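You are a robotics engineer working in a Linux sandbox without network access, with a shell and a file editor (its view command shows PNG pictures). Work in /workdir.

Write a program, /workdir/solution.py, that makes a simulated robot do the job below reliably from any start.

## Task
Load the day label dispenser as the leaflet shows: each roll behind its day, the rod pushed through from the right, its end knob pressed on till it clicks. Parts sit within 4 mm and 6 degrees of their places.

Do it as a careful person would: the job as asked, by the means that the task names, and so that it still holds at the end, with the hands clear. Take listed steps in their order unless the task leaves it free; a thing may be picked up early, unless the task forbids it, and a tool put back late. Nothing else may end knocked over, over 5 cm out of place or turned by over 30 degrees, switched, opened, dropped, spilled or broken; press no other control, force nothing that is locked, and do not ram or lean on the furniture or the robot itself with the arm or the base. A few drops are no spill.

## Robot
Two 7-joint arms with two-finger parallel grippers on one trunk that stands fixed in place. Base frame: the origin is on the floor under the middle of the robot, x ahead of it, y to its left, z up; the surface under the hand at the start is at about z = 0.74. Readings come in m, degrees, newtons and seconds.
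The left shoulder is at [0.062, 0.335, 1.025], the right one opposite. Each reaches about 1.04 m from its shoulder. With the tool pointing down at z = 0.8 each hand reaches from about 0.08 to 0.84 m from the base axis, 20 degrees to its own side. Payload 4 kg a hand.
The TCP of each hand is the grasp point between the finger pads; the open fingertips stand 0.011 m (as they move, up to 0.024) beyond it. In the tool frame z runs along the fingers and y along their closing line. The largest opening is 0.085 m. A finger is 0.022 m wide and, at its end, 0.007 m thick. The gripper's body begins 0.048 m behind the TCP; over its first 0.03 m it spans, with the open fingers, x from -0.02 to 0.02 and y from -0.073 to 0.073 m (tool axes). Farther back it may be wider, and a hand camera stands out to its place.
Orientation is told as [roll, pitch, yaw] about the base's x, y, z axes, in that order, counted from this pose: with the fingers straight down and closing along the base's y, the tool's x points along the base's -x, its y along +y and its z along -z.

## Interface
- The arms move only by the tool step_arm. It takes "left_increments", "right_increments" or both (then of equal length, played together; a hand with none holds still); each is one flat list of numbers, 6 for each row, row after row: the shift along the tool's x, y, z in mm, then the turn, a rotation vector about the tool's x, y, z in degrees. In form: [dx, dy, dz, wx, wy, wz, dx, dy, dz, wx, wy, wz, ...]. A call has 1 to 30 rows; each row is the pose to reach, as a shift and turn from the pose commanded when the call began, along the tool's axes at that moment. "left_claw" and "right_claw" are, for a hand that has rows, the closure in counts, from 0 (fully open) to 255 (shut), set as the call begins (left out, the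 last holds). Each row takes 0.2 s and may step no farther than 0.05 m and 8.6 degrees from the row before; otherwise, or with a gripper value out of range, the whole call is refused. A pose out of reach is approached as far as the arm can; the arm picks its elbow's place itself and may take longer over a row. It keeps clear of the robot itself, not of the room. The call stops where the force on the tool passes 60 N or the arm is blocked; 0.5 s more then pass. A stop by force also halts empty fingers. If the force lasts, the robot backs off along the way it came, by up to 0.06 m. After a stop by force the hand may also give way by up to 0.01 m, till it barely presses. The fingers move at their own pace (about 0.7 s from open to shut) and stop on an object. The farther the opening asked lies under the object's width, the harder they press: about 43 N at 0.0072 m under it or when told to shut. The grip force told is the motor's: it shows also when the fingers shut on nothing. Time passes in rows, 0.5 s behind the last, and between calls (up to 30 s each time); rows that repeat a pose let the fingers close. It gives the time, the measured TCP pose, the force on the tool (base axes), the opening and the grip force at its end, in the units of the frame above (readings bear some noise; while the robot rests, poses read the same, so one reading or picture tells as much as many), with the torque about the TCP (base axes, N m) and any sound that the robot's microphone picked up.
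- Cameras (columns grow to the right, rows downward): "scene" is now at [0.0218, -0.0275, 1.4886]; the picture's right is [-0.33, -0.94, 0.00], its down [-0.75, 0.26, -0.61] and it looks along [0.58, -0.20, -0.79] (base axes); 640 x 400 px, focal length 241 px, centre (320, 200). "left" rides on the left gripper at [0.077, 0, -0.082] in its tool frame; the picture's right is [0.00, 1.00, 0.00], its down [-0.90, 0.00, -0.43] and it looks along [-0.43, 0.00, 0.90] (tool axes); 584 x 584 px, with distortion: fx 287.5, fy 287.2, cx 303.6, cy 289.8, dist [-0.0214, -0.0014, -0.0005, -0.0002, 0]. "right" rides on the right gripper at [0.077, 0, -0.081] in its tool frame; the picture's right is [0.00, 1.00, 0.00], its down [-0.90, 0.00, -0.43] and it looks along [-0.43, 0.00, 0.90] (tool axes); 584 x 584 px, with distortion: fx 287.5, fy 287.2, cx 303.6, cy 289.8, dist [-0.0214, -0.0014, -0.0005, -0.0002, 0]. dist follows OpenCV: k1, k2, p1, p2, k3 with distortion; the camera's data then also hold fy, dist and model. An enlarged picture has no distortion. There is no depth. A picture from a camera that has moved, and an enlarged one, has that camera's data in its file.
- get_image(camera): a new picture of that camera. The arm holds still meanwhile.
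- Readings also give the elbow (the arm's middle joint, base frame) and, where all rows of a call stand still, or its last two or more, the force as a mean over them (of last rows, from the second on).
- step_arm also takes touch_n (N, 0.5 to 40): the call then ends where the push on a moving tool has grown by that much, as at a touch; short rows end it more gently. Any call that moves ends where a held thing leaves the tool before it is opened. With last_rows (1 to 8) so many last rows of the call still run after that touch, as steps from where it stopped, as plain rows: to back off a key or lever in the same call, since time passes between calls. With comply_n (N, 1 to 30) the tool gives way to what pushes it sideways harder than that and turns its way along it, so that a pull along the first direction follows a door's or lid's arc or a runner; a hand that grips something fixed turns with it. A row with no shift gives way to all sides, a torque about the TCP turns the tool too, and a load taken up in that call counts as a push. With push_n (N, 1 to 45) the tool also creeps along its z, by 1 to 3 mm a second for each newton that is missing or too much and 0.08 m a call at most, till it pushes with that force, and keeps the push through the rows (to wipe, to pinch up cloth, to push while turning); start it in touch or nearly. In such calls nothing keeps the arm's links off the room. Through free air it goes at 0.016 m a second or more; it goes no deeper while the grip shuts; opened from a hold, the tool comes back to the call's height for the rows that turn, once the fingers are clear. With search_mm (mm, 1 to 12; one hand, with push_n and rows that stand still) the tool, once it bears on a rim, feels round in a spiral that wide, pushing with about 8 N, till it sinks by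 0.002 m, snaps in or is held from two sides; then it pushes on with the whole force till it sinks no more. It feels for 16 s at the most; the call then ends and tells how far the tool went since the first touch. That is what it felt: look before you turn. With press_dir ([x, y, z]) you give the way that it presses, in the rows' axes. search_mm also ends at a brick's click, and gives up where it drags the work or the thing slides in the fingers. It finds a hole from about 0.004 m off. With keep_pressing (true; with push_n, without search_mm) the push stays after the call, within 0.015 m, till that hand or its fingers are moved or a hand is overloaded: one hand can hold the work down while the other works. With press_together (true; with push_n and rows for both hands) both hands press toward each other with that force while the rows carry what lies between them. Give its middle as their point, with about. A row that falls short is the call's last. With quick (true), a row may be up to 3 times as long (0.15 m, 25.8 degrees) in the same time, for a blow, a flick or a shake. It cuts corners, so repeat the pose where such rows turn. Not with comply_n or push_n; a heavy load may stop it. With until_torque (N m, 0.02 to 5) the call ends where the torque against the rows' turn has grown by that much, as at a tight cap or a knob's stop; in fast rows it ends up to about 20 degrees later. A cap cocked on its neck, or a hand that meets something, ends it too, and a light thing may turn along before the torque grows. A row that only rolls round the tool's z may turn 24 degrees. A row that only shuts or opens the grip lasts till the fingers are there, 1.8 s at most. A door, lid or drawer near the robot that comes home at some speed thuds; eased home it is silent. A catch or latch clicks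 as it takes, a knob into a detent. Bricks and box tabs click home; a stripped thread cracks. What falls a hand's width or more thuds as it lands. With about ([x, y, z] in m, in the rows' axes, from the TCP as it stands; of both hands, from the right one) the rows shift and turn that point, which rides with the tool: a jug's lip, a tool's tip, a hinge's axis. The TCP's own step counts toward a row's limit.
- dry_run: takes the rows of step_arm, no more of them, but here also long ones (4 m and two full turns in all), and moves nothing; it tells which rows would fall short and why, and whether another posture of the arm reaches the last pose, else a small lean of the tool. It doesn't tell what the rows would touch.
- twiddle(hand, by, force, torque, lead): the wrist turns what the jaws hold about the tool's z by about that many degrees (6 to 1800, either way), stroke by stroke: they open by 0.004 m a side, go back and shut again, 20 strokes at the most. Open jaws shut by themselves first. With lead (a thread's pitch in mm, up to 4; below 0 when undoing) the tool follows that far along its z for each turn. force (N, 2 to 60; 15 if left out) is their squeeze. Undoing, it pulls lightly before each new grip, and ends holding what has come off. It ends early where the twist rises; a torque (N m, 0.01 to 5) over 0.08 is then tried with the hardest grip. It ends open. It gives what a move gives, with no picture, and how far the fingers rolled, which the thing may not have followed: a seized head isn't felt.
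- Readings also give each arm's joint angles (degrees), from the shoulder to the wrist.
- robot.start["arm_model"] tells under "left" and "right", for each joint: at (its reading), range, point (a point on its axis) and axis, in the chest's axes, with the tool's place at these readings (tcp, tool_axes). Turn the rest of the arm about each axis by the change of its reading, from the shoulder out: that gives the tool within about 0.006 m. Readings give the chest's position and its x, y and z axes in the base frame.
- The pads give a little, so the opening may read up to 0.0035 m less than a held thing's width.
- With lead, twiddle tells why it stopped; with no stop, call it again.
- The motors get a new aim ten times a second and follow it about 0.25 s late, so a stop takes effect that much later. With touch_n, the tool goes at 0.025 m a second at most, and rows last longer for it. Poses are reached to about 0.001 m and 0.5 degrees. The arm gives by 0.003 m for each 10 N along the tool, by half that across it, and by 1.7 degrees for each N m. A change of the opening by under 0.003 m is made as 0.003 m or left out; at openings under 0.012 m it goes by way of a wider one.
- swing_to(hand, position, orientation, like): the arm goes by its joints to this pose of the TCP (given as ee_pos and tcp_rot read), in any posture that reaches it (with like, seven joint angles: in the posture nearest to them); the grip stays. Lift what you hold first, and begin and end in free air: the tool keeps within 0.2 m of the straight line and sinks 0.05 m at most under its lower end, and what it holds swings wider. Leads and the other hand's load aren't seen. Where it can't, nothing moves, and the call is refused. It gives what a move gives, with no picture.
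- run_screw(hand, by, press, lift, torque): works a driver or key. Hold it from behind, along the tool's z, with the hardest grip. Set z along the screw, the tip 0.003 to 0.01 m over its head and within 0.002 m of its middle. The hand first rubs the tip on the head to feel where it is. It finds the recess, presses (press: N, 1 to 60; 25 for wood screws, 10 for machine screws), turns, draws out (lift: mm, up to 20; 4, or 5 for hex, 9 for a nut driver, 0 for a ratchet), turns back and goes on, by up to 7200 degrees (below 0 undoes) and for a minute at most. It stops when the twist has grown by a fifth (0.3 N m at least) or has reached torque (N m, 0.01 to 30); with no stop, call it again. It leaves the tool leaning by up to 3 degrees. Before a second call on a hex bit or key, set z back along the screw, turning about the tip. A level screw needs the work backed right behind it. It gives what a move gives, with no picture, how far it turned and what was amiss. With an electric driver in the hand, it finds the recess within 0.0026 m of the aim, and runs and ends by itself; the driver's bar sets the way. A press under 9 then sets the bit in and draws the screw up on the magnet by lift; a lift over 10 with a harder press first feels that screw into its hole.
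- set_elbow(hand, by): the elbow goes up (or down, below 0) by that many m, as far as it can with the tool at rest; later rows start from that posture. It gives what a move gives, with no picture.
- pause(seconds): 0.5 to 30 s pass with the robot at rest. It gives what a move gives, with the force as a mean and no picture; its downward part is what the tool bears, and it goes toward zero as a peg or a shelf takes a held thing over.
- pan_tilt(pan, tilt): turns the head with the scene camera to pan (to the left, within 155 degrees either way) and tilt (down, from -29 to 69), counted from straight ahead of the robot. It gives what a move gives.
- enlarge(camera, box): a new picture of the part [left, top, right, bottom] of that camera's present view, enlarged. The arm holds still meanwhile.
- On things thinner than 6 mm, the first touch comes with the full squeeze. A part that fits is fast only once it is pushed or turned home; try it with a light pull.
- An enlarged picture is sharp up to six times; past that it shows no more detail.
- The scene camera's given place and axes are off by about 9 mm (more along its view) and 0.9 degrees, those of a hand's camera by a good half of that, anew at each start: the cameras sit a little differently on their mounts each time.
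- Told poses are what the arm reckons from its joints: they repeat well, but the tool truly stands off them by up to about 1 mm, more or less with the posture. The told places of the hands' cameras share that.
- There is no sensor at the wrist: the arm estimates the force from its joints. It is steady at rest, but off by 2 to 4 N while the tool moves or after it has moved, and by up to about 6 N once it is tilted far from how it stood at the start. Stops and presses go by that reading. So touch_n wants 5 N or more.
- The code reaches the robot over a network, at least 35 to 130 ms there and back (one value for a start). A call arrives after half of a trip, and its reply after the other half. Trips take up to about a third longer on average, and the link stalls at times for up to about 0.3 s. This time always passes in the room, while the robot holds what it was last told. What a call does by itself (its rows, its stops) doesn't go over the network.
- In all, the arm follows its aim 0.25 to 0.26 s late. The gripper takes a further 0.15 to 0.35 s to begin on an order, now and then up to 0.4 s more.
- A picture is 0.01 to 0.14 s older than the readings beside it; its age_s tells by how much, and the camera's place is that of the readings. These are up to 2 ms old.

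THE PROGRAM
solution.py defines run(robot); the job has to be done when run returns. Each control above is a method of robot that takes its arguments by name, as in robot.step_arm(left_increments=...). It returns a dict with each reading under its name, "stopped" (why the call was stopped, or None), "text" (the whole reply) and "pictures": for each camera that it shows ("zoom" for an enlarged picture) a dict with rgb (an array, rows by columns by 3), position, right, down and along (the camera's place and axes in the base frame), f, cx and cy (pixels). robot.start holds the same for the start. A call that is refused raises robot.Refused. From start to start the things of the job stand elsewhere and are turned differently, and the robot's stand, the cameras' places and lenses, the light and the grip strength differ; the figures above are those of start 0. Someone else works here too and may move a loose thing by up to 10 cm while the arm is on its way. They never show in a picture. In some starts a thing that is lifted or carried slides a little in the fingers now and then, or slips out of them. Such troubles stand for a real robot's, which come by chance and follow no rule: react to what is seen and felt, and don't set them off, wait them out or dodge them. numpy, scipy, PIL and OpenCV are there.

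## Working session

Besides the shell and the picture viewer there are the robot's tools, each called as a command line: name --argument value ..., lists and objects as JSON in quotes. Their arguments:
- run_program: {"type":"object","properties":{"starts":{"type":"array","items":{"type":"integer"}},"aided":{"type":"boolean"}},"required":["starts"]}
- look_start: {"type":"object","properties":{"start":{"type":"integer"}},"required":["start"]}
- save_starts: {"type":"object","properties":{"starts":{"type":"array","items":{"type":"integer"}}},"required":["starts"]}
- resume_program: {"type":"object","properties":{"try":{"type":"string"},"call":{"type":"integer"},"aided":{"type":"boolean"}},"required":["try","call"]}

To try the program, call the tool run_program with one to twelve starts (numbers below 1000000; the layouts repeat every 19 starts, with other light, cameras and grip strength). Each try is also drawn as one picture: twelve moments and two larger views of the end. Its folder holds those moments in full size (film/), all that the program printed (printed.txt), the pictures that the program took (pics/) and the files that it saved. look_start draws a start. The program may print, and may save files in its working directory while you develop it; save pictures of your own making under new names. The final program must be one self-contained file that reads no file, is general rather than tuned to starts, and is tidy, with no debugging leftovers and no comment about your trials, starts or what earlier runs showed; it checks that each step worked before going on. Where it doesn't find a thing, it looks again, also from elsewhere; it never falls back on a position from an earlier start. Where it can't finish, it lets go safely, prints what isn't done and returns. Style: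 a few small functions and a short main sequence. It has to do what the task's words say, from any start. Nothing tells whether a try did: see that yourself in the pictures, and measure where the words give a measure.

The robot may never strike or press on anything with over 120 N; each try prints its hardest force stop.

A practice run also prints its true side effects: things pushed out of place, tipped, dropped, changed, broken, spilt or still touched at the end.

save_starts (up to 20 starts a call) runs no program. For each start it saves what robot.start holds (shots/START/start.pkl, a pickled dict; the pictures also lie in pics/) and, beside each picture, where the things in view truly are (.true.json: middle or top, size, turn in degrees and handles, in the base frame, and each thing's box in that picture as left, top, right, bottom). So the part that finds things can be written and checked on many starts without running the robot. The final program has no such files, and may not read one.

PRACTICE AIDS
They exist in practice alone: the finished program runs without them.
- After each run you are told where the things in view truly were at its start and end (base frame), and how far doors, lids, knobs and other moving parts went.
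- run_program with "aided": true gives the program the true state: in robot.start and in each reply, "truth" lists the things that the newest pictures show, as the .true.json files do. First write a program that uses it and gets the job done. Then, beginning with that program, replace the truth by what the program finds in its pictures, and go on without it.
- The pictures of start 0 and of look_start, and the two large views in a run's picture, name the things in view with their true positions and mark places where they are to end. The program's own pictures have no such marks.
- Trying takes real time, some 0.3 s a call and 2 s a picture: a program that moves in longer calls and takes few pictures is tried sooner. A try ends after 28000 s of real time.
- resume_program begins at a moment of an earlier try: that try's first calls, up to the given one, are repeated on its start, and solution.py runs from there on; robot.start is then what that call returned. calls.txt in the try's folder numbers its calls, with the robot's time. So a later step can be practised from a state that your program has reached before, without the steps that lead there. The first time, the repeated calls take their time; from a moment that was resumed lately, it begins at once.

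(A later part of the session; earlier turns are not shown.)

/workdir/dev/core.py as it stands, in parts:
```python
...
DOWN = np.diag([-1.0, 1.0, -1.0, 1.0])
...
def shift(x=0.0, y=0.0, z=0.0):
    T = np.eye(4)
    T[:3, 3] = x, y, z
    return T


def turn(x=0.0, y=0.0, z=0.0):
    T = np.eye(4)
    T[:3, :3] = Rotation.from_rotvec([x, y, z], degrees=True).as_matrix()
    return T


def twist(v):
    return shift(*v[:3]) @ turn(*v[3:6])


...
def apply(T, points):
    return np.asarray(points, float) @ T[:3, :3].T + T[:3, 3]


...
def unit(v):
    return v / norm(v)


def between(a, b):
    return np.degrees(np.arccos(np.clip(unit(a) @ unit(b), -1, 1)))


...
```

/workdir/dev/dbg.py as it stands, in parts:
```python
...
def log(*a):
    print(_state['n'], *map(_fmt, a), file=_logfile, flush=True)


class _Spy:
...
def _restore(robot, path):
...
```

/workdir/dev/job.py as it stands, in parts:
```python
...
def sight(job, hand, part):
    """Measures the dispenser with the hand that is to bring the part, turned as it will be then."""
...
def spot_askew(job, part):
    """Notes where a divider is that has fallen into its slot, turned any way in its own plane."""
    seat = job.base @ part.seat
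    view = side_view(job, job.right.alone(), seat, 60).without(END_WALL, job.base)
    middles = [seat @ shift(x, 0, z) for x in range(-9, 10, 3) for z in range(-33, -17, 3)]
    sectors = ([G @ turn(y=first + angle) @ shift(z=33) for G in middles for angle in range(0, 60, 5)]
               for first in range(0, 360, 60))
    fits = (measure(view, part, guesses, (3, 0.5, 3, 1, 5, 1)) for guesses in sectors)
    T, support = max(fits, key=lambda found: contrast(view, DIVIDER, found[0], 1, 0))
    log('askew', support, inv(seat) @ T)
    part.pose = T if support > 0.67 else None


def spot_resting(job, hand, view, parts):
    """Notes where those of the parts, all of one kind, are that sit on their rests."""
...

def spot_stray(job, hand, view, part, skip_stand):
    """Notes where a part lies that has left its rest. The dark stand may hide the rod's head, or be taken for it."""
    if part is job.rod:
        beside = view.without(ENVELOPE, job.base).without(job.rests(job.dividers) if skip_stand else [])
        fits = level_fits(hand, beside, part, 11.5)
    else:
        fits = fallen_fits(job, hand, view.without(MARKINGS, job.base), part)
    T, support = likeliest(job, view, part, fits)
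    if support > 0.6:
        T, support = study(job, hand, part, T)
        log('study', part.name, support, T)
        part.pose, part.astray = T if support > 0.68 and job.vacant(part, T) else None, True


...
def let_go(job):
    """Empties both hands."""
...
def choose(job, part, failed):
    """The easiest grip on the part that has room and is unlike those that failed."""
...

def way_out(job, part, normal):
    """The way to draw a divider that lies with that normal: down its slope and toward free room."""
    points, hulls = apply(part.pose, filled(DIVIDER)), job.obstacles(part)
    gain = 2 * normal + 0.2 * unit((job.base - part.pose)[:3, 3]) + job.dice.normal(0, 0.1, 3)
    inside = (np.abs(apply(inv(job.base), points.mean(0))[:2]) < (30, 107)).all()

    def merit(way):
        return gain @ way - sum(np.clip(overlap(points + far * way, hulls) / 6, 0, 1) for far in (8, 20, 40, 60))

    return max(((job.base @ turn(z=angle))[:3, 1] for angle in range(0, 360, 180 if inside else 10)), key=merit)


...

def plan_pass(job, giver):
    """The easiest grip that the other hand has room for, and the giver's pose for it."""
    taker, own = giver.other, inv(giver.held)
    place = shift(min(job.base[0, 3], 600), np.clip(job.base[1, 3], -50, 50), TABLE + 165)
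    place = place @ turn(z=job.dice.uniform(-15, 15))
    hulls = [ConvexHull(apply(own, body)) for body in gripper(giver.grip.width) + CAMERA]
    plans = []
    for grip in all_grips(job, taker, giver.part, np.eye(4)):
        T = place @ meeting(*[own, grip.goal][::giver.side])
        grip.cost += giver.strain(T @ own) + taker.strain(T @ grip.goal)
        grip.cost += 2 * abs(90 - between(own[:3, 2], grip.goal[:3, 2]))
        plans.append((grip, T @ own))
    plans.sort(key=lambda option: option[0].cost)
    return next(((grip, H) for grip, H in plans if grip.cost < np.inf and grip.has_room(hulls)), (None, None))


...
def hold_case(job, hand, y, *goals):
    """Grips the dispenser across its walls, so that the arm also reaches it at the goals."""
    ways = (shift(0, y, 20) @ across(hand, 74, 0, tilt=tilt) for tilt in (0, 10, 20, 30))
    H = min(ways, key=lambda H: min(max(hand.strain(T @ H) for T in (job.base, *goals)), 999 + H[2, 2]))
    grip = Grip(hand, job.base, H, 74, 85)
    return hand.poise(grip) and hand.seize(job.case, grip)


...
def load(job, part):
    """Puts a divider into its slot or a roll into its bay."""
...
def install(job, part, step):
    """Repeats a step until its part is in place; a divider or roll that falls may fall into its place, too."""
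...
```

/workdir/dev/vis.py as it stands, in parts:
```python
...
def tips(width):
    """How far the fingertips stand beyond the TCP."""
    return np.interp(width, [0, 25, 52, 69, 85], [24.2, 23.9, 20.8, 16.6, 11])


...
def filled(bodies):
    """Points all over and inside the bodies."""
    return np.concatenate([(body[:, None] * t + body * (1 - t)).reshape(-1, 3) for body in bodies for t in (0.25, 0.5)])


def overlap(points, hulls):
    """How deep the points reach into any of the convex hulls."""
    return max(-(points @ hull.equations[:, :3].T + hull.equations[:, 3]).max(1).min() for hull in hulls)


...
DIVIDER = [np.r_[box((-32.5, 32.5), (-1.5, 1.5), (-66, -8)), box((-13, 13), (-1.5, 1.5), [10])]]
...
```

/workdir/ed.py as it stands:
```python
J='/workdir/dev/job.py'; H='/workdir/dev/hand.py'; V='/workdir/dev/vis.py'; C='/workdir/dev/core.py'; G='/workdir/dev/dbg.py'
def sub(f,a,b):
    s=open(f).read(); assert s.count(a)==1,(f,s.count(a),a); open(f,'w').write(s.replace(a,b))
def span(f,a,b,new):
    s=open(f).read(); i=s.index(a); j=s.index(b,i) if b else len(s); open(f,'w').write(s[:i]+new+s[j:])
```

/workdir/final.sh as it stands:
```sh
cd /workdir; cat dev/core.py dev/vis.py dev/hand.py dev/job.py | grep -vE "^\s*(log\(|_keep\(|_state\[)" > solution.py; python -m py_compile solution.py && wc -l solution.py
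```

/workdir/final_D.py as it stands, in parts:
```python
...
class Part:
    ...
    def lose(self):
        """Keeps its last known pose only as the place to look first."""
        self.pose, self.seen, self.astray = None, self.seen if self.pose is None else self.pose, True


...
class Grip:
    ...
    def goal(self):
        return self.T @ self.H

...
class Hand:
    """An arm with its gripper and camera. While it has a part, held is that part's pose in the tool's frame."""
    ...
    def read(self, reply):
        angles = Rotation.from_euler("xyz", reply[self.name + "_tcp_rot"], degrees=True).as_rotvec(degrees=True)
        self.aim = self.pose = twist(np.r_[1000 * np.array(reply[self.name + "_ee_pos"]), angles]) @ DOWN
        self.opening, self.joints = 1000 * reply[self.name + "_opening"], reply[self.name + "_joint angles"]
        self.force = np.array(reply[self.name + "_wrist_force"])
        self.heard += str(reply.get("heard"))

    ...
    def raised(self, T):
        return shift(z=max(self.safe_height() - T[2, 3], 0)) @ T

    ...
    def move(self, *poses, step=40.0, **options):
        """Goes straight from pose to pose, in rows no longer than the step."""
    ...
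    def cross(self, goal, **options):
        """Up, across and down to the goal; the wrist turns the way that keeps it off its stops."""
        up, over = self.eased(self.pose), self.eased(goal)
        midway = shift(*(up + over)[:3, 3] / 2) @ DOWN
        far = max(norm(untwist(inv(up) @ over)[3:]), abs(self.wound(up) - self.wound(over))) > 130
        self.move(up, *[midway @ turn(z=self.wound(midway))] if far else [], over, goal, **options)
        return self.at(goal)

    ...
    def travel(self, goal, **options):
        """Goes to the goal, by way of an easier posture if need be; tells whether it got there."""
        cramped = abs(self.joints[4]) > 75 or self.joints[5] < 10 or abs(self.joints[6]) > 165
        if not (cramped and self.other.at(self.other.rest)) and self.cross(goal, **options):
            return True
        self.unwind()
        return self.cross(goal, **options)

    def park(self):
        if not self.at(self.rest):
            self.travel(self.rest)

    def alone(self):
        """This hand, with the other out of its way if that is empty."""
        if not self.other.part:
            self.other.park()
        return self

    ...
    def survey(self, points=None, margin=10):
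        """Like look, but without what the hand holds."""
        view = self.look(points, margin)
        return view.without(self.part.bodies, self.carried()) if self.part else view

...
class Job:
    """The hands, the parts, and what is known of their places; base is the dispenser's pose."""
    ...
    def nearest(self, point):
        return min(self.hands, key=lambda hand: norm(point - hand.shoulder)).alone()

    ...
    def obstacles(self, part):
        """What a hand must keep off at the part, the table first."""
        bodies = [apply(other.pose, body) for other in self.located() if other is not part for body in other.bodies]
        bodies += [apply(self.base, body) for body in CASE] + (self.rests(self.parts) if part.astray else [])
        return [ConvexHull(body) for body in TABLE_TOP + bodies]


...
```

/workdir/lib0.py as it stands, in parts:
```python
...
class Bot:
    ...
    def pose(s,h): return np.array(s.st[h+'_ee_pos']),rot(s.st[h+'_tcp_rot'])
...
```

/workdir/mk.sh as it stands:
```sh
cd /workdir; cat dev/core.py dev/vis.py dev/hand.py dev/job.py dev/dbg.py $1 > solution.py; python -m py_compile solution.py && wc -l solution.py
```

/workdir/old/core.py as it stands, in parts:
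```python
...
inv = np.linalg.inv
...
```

```bash
cd /workdir; cp -r dev dev_E; python - <<'E'
from ed import *
span(J,'def way_out(job, part, normal):','def plan_pass(job, giver):','''def way_out(job, part, normal, inside):
    """The way to draw a divider with that normal: over the wall it leans on inside, else downhill and to free room."""
    slope = normal @ job.base[:3, 0]
    if inside and abs(slope) > 0.25:
        return -np.sign(slope) * job.base[:3, 0]
    points, hulls = apply(part.pose, filled(DIVIDER)), job.obstacles(part)
    gain = 2 * normal + 0.2 * unit((job.base - part.pose)[:3, 3]) + job.dice.normal(0, 0.1, 3)

    def merit(way):
        return gain @ way - sum(np.clip(overlap(points + far * way, hulls) / 6, 0, 1) for far in (8, 20, 40, 60))

    return max(((job.base @ turn(z=angle))[:3, 1] for angle in range(0, 360, 180 if inside else 10)), key=merit)


def dislodge(job, part):
    """Draws a divider that lies awkwardly into the open; if it is in the dispenser, the other hand holds that."""
    normal, middle = part.pose[:3, 1] * np.sign(part.pose[2, 1]), apply(part.pose, [0, 0, -26])
    x, y, _ = apply(inv(job.base), middle)
    inside = abs(x) < 30 and abs(y) < 107
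    way = way_out(job, part, normal, inside)
    spot = middle + 12 * (way @ normal > -0.25) * np.cross(normal, np.cross(way, normal))
    hand = job.hands[int(y < 0)] if inside else job.nearest(spot)
    if inside and not hold_case(job, hand.other.alone(), -113 * hand.side):
        return
    poses = [shift(*spot) @ turn(y=-lean) @ turn(z=180) @ DOWN @ shift(z=-tips(0)) for lean in range(0, 60, 5)]
    H = next(filter(hand.reaches, poses), poses[-1])
    if hand.travel(shift(z=20) @ H, width=12):
        hand.move(shift(z=-10) @ H, step=3, touch_n=6)
        log('drag', inv(H) @ hand.pose, way)
        hand.move(shift(*50 * way) @ hand.pose, step=3, push_n=7)
        log('dragged', inv(H) @ hand.pose)
        hand.move(hand.raised(hand.pose))
    let_go(job)
    sight(job, hand, part)


''')
sub(J,'''    part.pose = T if support > 0.67 else None
''','''    part.pose = T if support > 0.67 else None
    if part.pose is None:
        spot_stray(job, job.right, job.right.survey(), part)
''')
sub(J,"def spot_stray(job, hand, view, part, skip_stand):","def spot_stray(job, hand, view, part, skip_stand=False):")
E
cat > dev/t7.py <<'E'


def run(robot):
    first = robot.start['left_ee_pos'], robot.start['right_ee_pos']
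    state, seen = CASES[CASE_NO]
    job = _restore(_Spy(robot), '/workdir/runs/' + state)
    part = job.waiting[0]
    part.lose()
    part.seen = shift(*seen)
    try:
        install(job, part, load)
        log('MOUNTED', part.name)
    except Unfinished as e:
        log('GAVEUP', e)
        let_go(job)
    for hand in job.hands:
        hand.park()


CASES = {4012: ('073_start4012/state144.pkl', (603, -28, 908)), 4020: ('073_start4020/state127.pkl', (571, 56, 909)),
         4024: ('073_start4024/state168.pkl', (630, 52, 866))}
CASE_NO = 4012
E
sh mk.sh dev/t7.py
```

```text
1756 solution.py
```

resume_program --try "073_start4012" --call 160 --aided true

```text
start 4012: the program ran to its end; ended at 452 s after 86 calls; force stops 0; side effects: none; picture: runs/074_start4012/film.png
truly, at the start (base frame, m): label dispenser middle [0.61, 0.026, 0.768], turned -92.0 degrees; roll divider middle [0.515, -0.191, 0.786], turned -96.0 degrees; roll divider middle [0.511, -0.232, 0.786], turned -96.0 degrees; roll divider middle [0.506, -0.274, 0.786], turned -96.0 degrees; roll divider middle [0.502, -0.316, 0.786], turned -96.0 degrees; roll divider middle [0.498, -0.358, 0.786], turned -96.0 degrees; roll divider middle [0.494, -0.4, 0.786], turned -96.0 degrees; monday label roll middle [0.419, 0.07, 0.773], turned -86.0 degrees; tuesday label roll middle [0.444, -0.096, 0.773], turned -86.0 degrees; wednesday label roll middle [0.394, 0.236, 0.773], turned -86.0 degrees; thursday label roll middle [0.436, -0.041, 0.773], turned -86.0 degrees; friday label roll middle [0.402, 0.181, 0.773], turned -86.0 degrees; saturday label roll middle [0.427, 0.014, 0.773], turned -86.0 degrees; sunday label roll middle [0.411, 0.125, 0.773], turned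 -86.0 degrees; dispenser rod middle [0.638, -0.277, 0.767], turned -171.0 degrees; end knob middle [0.537, 0.19, 0.76], turned -10.0 degrees
truly, at the end (base frame, m): label dispenser middle [0.612, 0.032, 0.768], turned -98.0 degrees; roll divider middle [0.633, 0.107, 0.788], turned -98.0 degrees; roll divider middle [0.628, 0.076, 0.788], turned -98.0 degrees; roll divider middle [0.624, 0.045, 0.788], turned -98.0 degrees; roll divider middle [0.62, 0.015, 0.788], turned -99.0 degrees; roll divider middle [0.498, -0.357, 0.786], turned -96.0 degrees; roll divider middle [0.493, -0.399, 0.786], turned -96.0 degrees; monday label roll middle [0.419, 0.07, 0.773], turned -86.0 degrees; tuesday label roll middle [0.444, -0.096, 0.773], turned -86.0 degrees; wednesday label roll middle [0.394, 0.236, 0.773], turned -86.0 degrees; thursday label roll middle [0.436, -0.041, 0.773], turned -86.0 degrees; friday label roll middle [0.402, 0.181, 0.773], turned -86.0 degrees; saturday label roll middle [0.427, 0.014, 0.773], turned -86.0 degrees; sunday label roll middle [0.411, 0.125, 0.773], turned -86.0 degrees; dispenser rod middle [0.638, -0.277, 0.767], turned -171.0 degrees; end knob middle [0.537, 0.19, 0.76], turned -10.0 degrees
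```

```bash
cd /workdir; grep -E "choose|drag|MOUNTED|GAVEUP|grip |study|sight" runs/074_start4012/log.txt | cut -c1-120; sed -i 's/^CASE_NO = .*/CASE_NO = 4020/' dev/t7.py; sh mk.sh dev/t7.py
```

```text
16 study divider 4 0.84 [606.8 -56.8 770.5 89.5 -7.5 -6.6]
16 choose divider 4 True [right 65 200.7] [606.8 -56.8 770.5 89.5 -7.5 -6.6]
20 grip 57.2
27 grip 74.2
29 drag [0.28 -0.38 -2.6 0.00 -0.20 0.10] [0.16 0.99 0.00]
30 dragged [12.0 -34.8 -2.7 0.80 0.31 0.80]
39 sight right 1.00 [620.5 29.8 738.5 0.00 0.00 -8.3]
51 study divider 4 0.81 [616.3 -29.5 770.5 -10.8 -122.1 124.7]
51 choose divider 4 True [left 65 202.1] [616.3 -29.5 770.5 -10.8 -122.1 124.7]
56 grip 64.8
64 grip 2.9
69 sight right 1.00 [620.4 30.0 738.6 0.00 0.00 -8.3]
85 MOUNTED divider 4
1756 solution.py
```

resume_program --try "073_start4020" --call 143 --aided true

```text
start 4020: the program ran to its end; ended at 489 s after 116 calls; force stops 0; side effects: none; picture: runs/075_start4020/film.png
truly, at the start (base frame, m): label dispenser middle [0.592, 0.182, 0.768], turned -100.0 degrees; roll divider middle [0.561, -0.079, 0.786], turned -116.0 degrees; roll divider middle [0.542, -0.117, 0.786], turned -116.0 degrees; roll divider middle [0.524, -0.154, 0.786], turned -116.0 degrees; roll divider middle [0.505, -0.192, 0.786], turned -116.0 degrees; roll divider middle [0.487, -0.23, 0.786], turned -116.0 degrees; roll divider middle [0.468, -0.268, 0.786], turned -116.0 degrees; monday label roll middle [0.428, 0.215, 0.773], turned 0.0 degrees; tuesday label roll middle [0.425, 0.047, 0.773], turned 0.0 degrees; wednesday label roll middle [0.431, 0.382, 0.773], turned 0.0 degrees; thursday label roll middle [0.426, 0.103, 0.773], turned 0.0 degrees; friday label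 roll middle [0.43, 0.326, 0.773], turned 0.0 degrees; saturday label roll middle [0.427, 0.159, 0.773], turned 0.0 degrees; sunday label roll middle [0.429, 0.271, 0.773], turned 0.0 degrees; dispenser rod middle [0.694, -0.127, 0.767], turned -170.0 degrees; end knob middle [0.685, 0.414, 0.76], turned 3.0 degrees
truly, at the end (base frame, m): label dispenser middle [0.592, 0.182, 0.768], turned -100.0 degrees; roll divider middle [0.615, 0.257, 0.788], turned -100.0 degrees; roll divider middle [0.61, 0.227, 0.788], turned -100.0 degrees; roll divider middle [0.605, 0.196, 0.788], turned -100.0 degrees; roll divider middle [0.599, 0.166, 0.788], turned -100.0 degrees; roll divider middle [0.487, -0.23, 0.786], turned -116.0 degrees; roll divider middle [0.468, -0.268, 0.786], turned -116.0 degrees; monday label roll middle [0.428, 0.215, 0.773], turned 0.0 degrees; tuesday label roll middle [0.425, 0.047, 0.773], turned 0.0 degrees; wednesday label roll middle [0.431, 0.382, 0.773], turned 0.0 degrees; thursday label roll middle [0.426, 0.103, 0.773], turned 0.0 degrees; friday label roll middle [0.43, 0.326, 0.773], turned 0.0 degrees; saturday label roll middle [0.427, 0.159, 0.773], turned 0.0 degrees; sunday label roll middle [0.429, 0.271, 0.773], turned 0.0 degrees; dispenser rod middle [0.694, -0.127, 0.767], turned -170.0 degrees; end knob middle [0.685, 0.414, 0.76], turned 3.0 degrees
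```

```bash
cd /workdir; grep -E "choose|drag|MOUNTED|GAVEUP|grip |study|sight|askew" runs/075_start4020/log.txt | cut -c1-120; sed -i 's/^CASE_NO = .*/CASE_NO = 4024/' dev/t7.py; sh mk.sh dev/t7.py
```

```text
17 study divider 4 0.67 [580.8 134.0 853.0 -9.0 63.3 144.2]
20 askew 0.49 [-11.4 0.18 13.2 -0.11 -4.1 0.55]
40 study divider 4 0.92 [586.4 153.4 764.8 -43.3 -118.3 -119.7]
40 choose divider 4 True None [586.4 153.4 764.8 -43.3 -118.3 -119.7]
44 grip 73.9
46 drag [0.44 -0.17 -6.6 -0.20 0.20 -0.10] [-0.98 0.17 -0.00]
47 dragged [-50.2 -8.5 4.1 -0.10 -0.10 -0.00]
53 sight right 0.66 [603.3 179.8 739.3 0.00 0.00 -10.2]
62 study divider 4 0.89 [534.6 164.7 757.2 -17.9 109.7 105.0]
62 choose divider 4 True [left 76 135.4] [534.6 164.7 757.2 -17.9 109.7 105.0]
66 grip 76.0
74 grip 65.2
84 grip 64.8
94 grip 3.2
99 sight right 1.00 [603.3 179.5 739.3 0.00 0.00 -10.2]
115 MOUNTED divider 4
1756 solution.py
```

resume_program --try "073_start4024" --call 184 --aided true

```text
start 4024: the program ran to its end; ended at 993 s after 345 calls; force stops 0; side effects: none; picture: runs/076_start4024/film.png
truly, at the start (base frame, m): label dispenser middle [0.63, 0.131, 0.768], turned -97.0 degrees; roll divider middle [0.537, -0.113, 0.786], turned -60.0 degrees; roll divider middle [0.558, -0.149, 0.786], turned -60.0 degrees; roll divider middle [0.579, -0.186, 0.786], turned -60.0 degrees; roll divider middle [0.599, -0.222, 0.786], turned -60.0 degrees; roll divider middle [0.62, -0.259, 0.786], turned -60.0 degrees; roll divider middle [0.641, -0.295, 0.786], turned -60.0 degrees; monday label roll middle [0.497, 0.216, 0.773], turned 0.0 degrees; tuesday label roll middle [0.49, 0.048, 0.773], turned 0.0 degrees; wednesday label roll middle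 [0.504, 0.384, 0.773], turned 0.0 degrees; thursday label roll middle [0.492, 0.104, 0.773], turned 0.0 degrees; friday label roll middle [0.502, 0.328, 0.773], turned 0.0 degrees; saturday label roll middle [0.495, 0.16, 0.773], turned 0.0 degrees; sunday label roll middle [0.5, 0.272, 0.773], turned 0.0 degrees; dispenser rod middle [0.733, -0.162, 0.767], turned -174.0 degrees; end knob middle [0.653, 0.303, 0.76], turned -20.0 degrees
truly, at the end (base frame, m): label dispenser middle [0.63, 0.131, 0.768], turned -97.0 degrees; roll divider middle [0.65, 0.207, 0.788], turned -97.0 degrees; roll divider middle [0.645, 0.177, 0.788], turned -97.0 degrees; roll divider middle [0.641, 0.145, 0.788], turned -97.0 degrees; roll divider middle [0.637, 0.115, 0.788], turned -97.0 degrees; roll divider middle [0.634, 0.085, 0.788], turned -97.0 degrees; roll divider middle [0.629, 0.061, 0.788], turned -109.0 degrees; monday label roll middle [0.497, 0.216, 0.773], turned 0.0 degrees; tuesday label roll middle [0.49, 0.048, 0.773], turned 0.0 degrees; wednesday label roll middle [0.504, 0.384, 0.773], turned 0.0 degrees; thursday label roll middle [0.492, 0.104, 0.773], turned 0.0 degrees; friday label roll middle [0.502, 0.328, 0.773], turned 0.0 degrees; saturday label roll middle [0.495, 0.16, 0.773], turned 0.0 degrees; sunday label roll middle [0.5, 0.272, 0.773], turned 0.0 degrees; dispenser rod middle [0.733, -0.162, 0.767], turned -174.0 degrees; end knob middle [0.653, 0.303, 0.76], turned -20.0 degrees
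```

```bash
cd /workdir; grep -vE "SOUND| divider [01]\.[0-9]+ \[" runs/076_start4024/log.txt | cut -c1-120 | head -70; grep -m3 "divider" runs/076_start4024/truth.txt | cut -c1-900 | tail -1
```

```text
8 spot divider 6 0.00 [661.7 250.0 785.2 -30.2 103.3 18.7]
9 spot divider 6 0.00 [542.4 29.8 771.7 130.4 -60.9 88.5]
10 spot divider 6 0.38 [638.6 237.2 790.3 27.2 -52.3 -58.3]
12 spot divider 6 0.35 [749.1 -234.3 806.7 19.1 -16.1 65.0]
13 spot divider 6 0.53 [708.4 -203.8 798.2 -1.8 -51.7 -73.2]
16 askew 0.57 [-28.6 -0.26 -1.8 -2.0 -52.6 1.12]
18 spot divider 6 0.68 [597.5 45.1 830.9 -56.3 -41.4 -14.8]
21 spot divider 6 0.40 [684.9 64.3 831.4 11.8 143.0 -5.5]
26 study divider 6 0.62 [590.0 35.4 819.8 -17.6 -57.5 0.67]
30 spot divider 6 0.42 [649.0 58.7 809.2 1.8 18.1 -13.2]
31 spot divider 6 0.00 [664.8 324.5 750.4 -62.9 -108.8 -118.5]
40 spot divider 6 0.47 [828.3 323.0 783.0 -56.4 -10.8 -10.5]
44 spot divider 6 0.40 [496.1 362.4 806.6 -80.0 82.1 60.8]
50 spot divider 6 0.00 [622.8 121.3 809.1 -29.0 75.3 155.3]
53 spot divider 6 0.51 [498.0 311.6 816.3 45.0 2.2 -95.2]
58 spot divider 6 0.46 [637.9 27.1 768.6 89.6 -6.2 20.9]
59 spot divider 6 0.00 [579.4 27.7 805.4 -42.0 -53.3 99.4]
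60 spot divider 6 0.00 [645.3 253.2 757.8 50.8 107.7 -100.2]
61 spot divider 6 0.41 [727.4 -66.9 818.4 -107.6 41.5 34.1]
64 askew 0.48 [-10.3 -0.08 16.3 -1.20 -0.98 0.69]
66 spot divider 6 0.57 [600.6 63.7 805.7 -85.2 24.7 147.0]
67 spot divider 6 0.49 [686.2 -86.5 773.9 52.0 -54.0 -87.7]
69 spot divider 6 0.38 [702.9 77.5 850.4 34.5 -72.2 114.5]
71 spot divider 6 0.42 [858.3 325.3 746.9 158.0 37.6 -54.6]
76 spot divider 6 0.49 [841.5 298.7 859.6 37.1 33.1 79.9]
78 spot divider 6 0.47 [855.0 188.8 793.8 101.0 37.0 -30.1]
79 spot divider 6 0.32 [712.6 -30.1 785.8 -0.26 -70.5 -90.5]
80 spot divider 6 0.36 [857.6 339.0 819.8 129.0 -16.3 2.6]
86 spot divider 6 0.55 [605.9 59.8 818.1 -42.3 -36.7 28.7]
87 spot divider 6 0.74 [733.6 -95.4 801.0 98.2 96.8 80.5]
88 spot divider 6 0.00 [664.5 0.30 779.0 52.7 74.9 -87.3]
92 study divider 6 0.72 [729.5 -70.7 788.8 -65.3 -66.8 -62.4]
92 choose divider 6 True [left 3 106.6] [729.5 -70.7 788.8 -65.3 -66.8 -62.4]
95 sight left 0.99 [639.1 130.5 740.6 0.00 0.00 -7.3]
98 reach divider 6 [0.94 -0.47 0.44 0.29 0.11 -0.06]
99 grip 0.00
107 spot divider 6 0.47 [605.1 51.7 795.4 -5.8 12.5 170.2]
109 spot divider 6 0.50 [815.6 88.7 872.3 62.1 6.2 -133.1]
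111 askew 0.56 [-29.6 -0.30 -7.6 -2.5 -58.1 -1.04]
113 spot divider 6 0.69 [601.6 64.8 804.2 -85.3 29.7 147.6]
114 spot divider 6 0.43 [702.0 -64.5 759.7 -65.5 -33.0 42.5]
121 study divider 6 0.79 [608.1 75.5 797.5 78.5 -61.5 -145.4]
121 choose divider 6 True None [608.1 75.5 797.5 78.5 -61.5 -145.4]
126 spot divider 6 0.43 [508.7 78.4 786.9 -10.6 61.4 134.5]
127 spot divider 6 0.48 [660.3 233.4 778.4 -17.7 120.5 -8.4]
128 spot divider 6 0.00 [700.9 243.9 800.2 -1.7 101.6 63.9]
129 spot divider 6 0.30 [478.9 72.6 835.2 83.4 117.4 -106.0]
130 spot divider 6 0.47 [706.9 -191.7 800.5 -61.3 8.1 93.9]
131 spot divider 6 0.84 [606.9 76.7 795.2 78.4 -61.5 -145.4]
135 study divider 6 0.79 [607.5 77.2 798.3 78.5 -61.6 -145.3]
135 choose divider 6 True None [607.5 77.2 798.3 78.5 -61.6 -145.3]
139 spot divider 6 0.44 [669.8 231.0 794.1 40.0 50.3 38.4]
140 spot divider 6 0.00 [475.0 38.7 799.0 77.1 -6.5 -115.1]
141 spot divider 6 0.35 [707.4 225.7 752.7 -110.1 74.7 -86.9]
142 spot divider 6 0.69 [790.0 188.8 826.5 -107.5 -22.3 -30.2]
143 spot divider 6 0.53 [807.7 205.8 763.5 45.5 111.2 -98.1]
144 spot divider 6 0.42 [708.2 -198.5 793.5 -61.0 3.3 90.6]
148 study divider 6 0.49 [808.5 190.1 787.5 -109.4 -84.4 -43.9]
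151 askew 0.43 [-9.4 -0.08 6.0 -1.31 0.28 -0.19]
153 spot divider 6 0.43 [630.8 -18.2 863.7 -34.4 55.1 -53.8]
156 spot divider 6 0.57 [689.5 -83.9 768.6 -52.9 -52.1 71.0]
162 spot divider 6 0.57 [610.5 84.7 782.1 -70.8 -27.8 42.6]
172 spot divider 6 0.78 [829.3 298.3 862.0 -84.1 93.1 -54.0]
174 spot divider 6 0.24 [463.3 293.4 753.6 22.3 102.7 -110.5]
175 spot divider 6 0.20 [662.8 -12.4 800.5 -46.1 -63.4 53.6]
181 study divider 6 0.51 [807.5 286.1 835.3 91.7 -105.3 -35.7]
185 spot divider 6 0.12 [707.4 1.38 770.3 -78.3 20.9 9.3]
186 spot divider 6 0.40 [684.0 69.5 744.8 59.9 137.3 51.3]
195 spot divider 6 0.46 [610.2 46.4 737.0 91.1 -57.5 -15.5]
196 spot divider 6 0.40 [586.8 75.5 756.4 -104.9 -1.09 41.6]
6 [('label dispenser', [0.63, 0.131, 0.768], -97.0, 0), ('roll divider', [0.65, 0.207, 0.788], -97.0, 0), ('roll divider', [0.645, 0.177, 0.788], -97.0, 0), ('roll divider', [0.641, 0.145, 0.788], -97.0, 0), ('roll divider', [0.637, 0.115, 0.788], -97.0, 0), ('roll divider', [0.634, 0.085, 0.788], -97.0, 3), ('roll divider', [0.629, 0.061, 0.788], -109.0, 69), ('monday label roll', [0.497, 0.216, 0.773], 0.0, 90), ('tuesday label roll', [0.49, 0.048, 0.773], 0.0, 90), ('wednesday label roll', [0.504, 0.384, 0.773], 0.0, 90), ('thursday label roll', [0.492, 0.104, 0.773], 0.0, 90), ('friday label roll', [0.502, 0.328, 0.773], 0.0, 90), ('saturday label roll', [0.495, 0.16, 0.773], 0.0, 90), ('sunday label roll', [0.5, 0.272, 0.773], 0.0, 90), ('dispenser rod', [0.733, -0.162, 0.767], -174.0, 90), ('end knob', [0.653, 0.303, 0.76], -20.0, 90)]
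```

```bash
cd /workdir; cat > cg.py <<'E'
import pickle
src = ''.join(open(f'dev/{n}.py').read() for n in ('core','vis','hand','job'))
exec(src); log=lambda *a: None
np.set_printoptions(precision=1, suppress=True)
def init(self, robot, name):
    self.name=name; self.side=1 if name=='left' else -1; self.shoulder=np.array([62.,335.*self.side,1025.]); self.part=None
Hand.__init__=init
job=Job(None); st=pickle.load(open('runs/073_start4024/state168.pkl','rb'))
job.base=st['base']; job.waiting=[job.parts[i] for i in st['waiting']]
for p,T,h in zip(job.parts,st['poses'],st['homes']): p.pose,p.home=T,h
part=job.dividers[5]; part.astray=True; part.pose=twist([607.5,77.2,798.3,78.5,-61.6,-145.3])
print(apply(inv(job.base)@part.pose,DIVIDER[0])[::2], part.pose[:3,1]*100)
def show():
    g=choose(job,part,[])
    print(g and (g.hand.name,g.width,round(g.cost),g.usual,apply(inv(g.T),apply(g.goal,[0,0,tips(g.width)])),g.H[:3,2]*100,round(between(g.goal[:3,2],DOWN[:3,2]))))
show()
old=other_holds
def other_holds(hand,part,T):
    yield from old(hand,part,T)
    for x in (-20,20): yield T, shift(x,0,-53), 3, {0:0}, 140
show()
E
python cg.py
```

```text
[[  46.8  -69.4   56.7]
 [  46.3  -71.7   58.5]
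 [  11.   -97.9   10.5]
 [  10.5 -100.2   12.3]
 [ -26.3  -44.1   70.2]
 [ -40.6  -55.5   51.7]] [-25.7 -75.4  60.5]
None
None
```

```bash
cd /workdir; sh final.sh; python chk.py | tail -7; awk 'length>120' solution.py; grep -nE "log\(|_state|_keep|open\(|truth|pickle" solution.py; cp solution.py final_E.py; diff final_D.py solution.py
```

```text
1610 solution.py
unused local pinch distance
undefined set()
unused {'SIDE_WALL', 'run'}
longest [(25, 'pick'), (20, 'fit'), (19, 'pass_over'), (18, 'solve_mount'), (18, 'push_through'), (18, 'play'), (18, 'dislodge'), (18, 'cap')] 166
unused methods {'__iter__', '__init__'}
unknown attrs set()
dups set()
332:    off = ((hue - colour[0] + 180) % 360 - 180) / 14, np.log((val + 0.01) / colour[1]) / 0.55
505:    level = np.log(view.sample(uv).mean(1) + 10)
15c15
< from scipy.ndimage import gaussian_filter1d, map_coordinates
---
> from scipy.ndimage import binary_fill_holes, gaussian_filter1d, map_coordinates
425a426
>         like = np.max([like] + [level * binary_fill_holes(like > level) for level in (0.3, 0.5, 0.7)], 0)
427c428,430
<             yield tumble(like, eye, T[:3, 3], part.bodies[0], np.zeros(3))
---
>             poses = tumble(like, eye, T[:3, 3], part.bodies[0], np.zeros(3))
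>             flat = [shift(*eye + ray * (TABLE + 12 - eye[2]) / ray[2]) @ turn(x=90) for ray in poses[:4, :3, 3] - eye]
>             yield [*poses, *flat]
1095a1099,1100
>     if part.pose is None:
>         spot_stray(job, job.right, job.right.survey(), part)
1109c1114
< def spot_stray(job, hand, view, part, skip_stand):
---
> def spot_stray(job, hand, view, part, skip_stand=False):
1119c1124
<         part.pose, part.astray = T if support > 0.68 else None, True
---
>         part.pose, part.astray = T if support > 0.68 and job.vacant(part, T) else None, True
1212,1213c1217,1221
< def way_out(job, part, normal):
<     """The way to draw a divider that lies with that normal: down its slope and toward free room."""
---
> def way_out(job, part, normal, inside):
>     """The way to draw a divider with that normal: over the wall it leans on inside, else downhill and to free room."""
>     slope = normal @ job.base[:3, 0]
>     if inside and abs(slope) > 0.25:
>         return -np.sign(slope) * job.base[:3, 0]
1216d1223
<     inside = (np.abs(apply(inv(job.base), points.mean(0))[:2]) < (30, 107)).all()
1225,1229c1232,1240
<     """Draws a divider that lies awkwardly into the open with the fingertips."""
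<     normal = part.pose[:3, 1] * np.sign(part.pose[2, 1])
<     way = way_out(job, part, normal)
<     spot = apply(part.pose, [0, 0, -26]) + 12 * np.cross(normal, np.cross(way, normal))
<     hand = job.nearest(spot)
---
>     """Draws a divider that lies awkwardly into the open; if it is in the dispenser, the other hand holds that."""
>     normal, middle = part.pose[:3, 1] * np.sign(part.pose[2, 1]), apply(part.pose, [0, 0, -26])
>     x, y, _ = apply(inv(job.base), middle)
>     inside = abs(x) < 30 and abs(y) < 107
>     way = way_out(job, part, normal, inside)
>     spot = middle + 12 * (way @ normal > -0.25) * np.cross(normal, np.cross(way, normal))
>     hand = job.hands[int(y < 0)] if inside else job.nearest(spot)
>     if inside and not hold_case(job, hand.other.alone(), -113 * hand.side):
>         return
1235,1236c1246,1248
<         hand.move(shift(z=30) @ hand.pose)
<         sight(job, hand, part)
---
>         hand.move(hand.raised(hand.pose))
>     let_go(job)
>     sight(job, hand, part)
1277,1278c1289,1290
<     """Lifts the part, and passes it to and fro till the grip is a usual one; gives the hand that holds it then."""
<     part, grip = hand.part, hand.grip
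---
>     """Lifts the part, and passes it to and fro while that leads to a usual grip; gives the hand that holds it then."""
>     part = hand.part
1280,1282c1292,1295
<     if part.bodies is DIVIDER or grip.width == part.width and abs(grip.H[1, 1]) < 0.5:
<         for _ in range(3):
<             hand = hand if hand.grip.usual else pass_over(job, hand)
---
>     for _ in range(3):
>         across_rim = hand.grip.width == part.width and abs(hand.grip.H[1, 1]) < 0.5
>         if not hand.grip.usual and (part.bodies is DIVIDER or across_rim):
>             hand = pass_over(job, hand)
1411c1424
<     return support > 0.55 and apart(T, seat) < 5 and (part.bodies is not ROLL or printed(view, T))
---
>     return support > 0.45 and printed(view, T) if part.bodies is ROLL else support > 0.55 and apart(T, seat) < 5
1415,1416c1428,1433
<     """Looks whether a part sits where it belongs, with the farther hand too if the nearer doesn't see it there."""
<     hands = sorted(job.hands, key=lambda hand: apart(hand.pose, job.base @ part.seat))
---
>     """Looks whether a part sits where it belongs: into a bay with the arm in line with it, else with either arm."""
>     seat = job.base @ part.seat
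>     if part.bodies is ROLL:
>         hands = [min(job.hands, key=lambda hand: abs(apply(inv(seat), hand.shoulder)[1]))]
>     else:
>         hands = sorted(job.hands, key=lambda hand: apart(hand.pose, seat))
```

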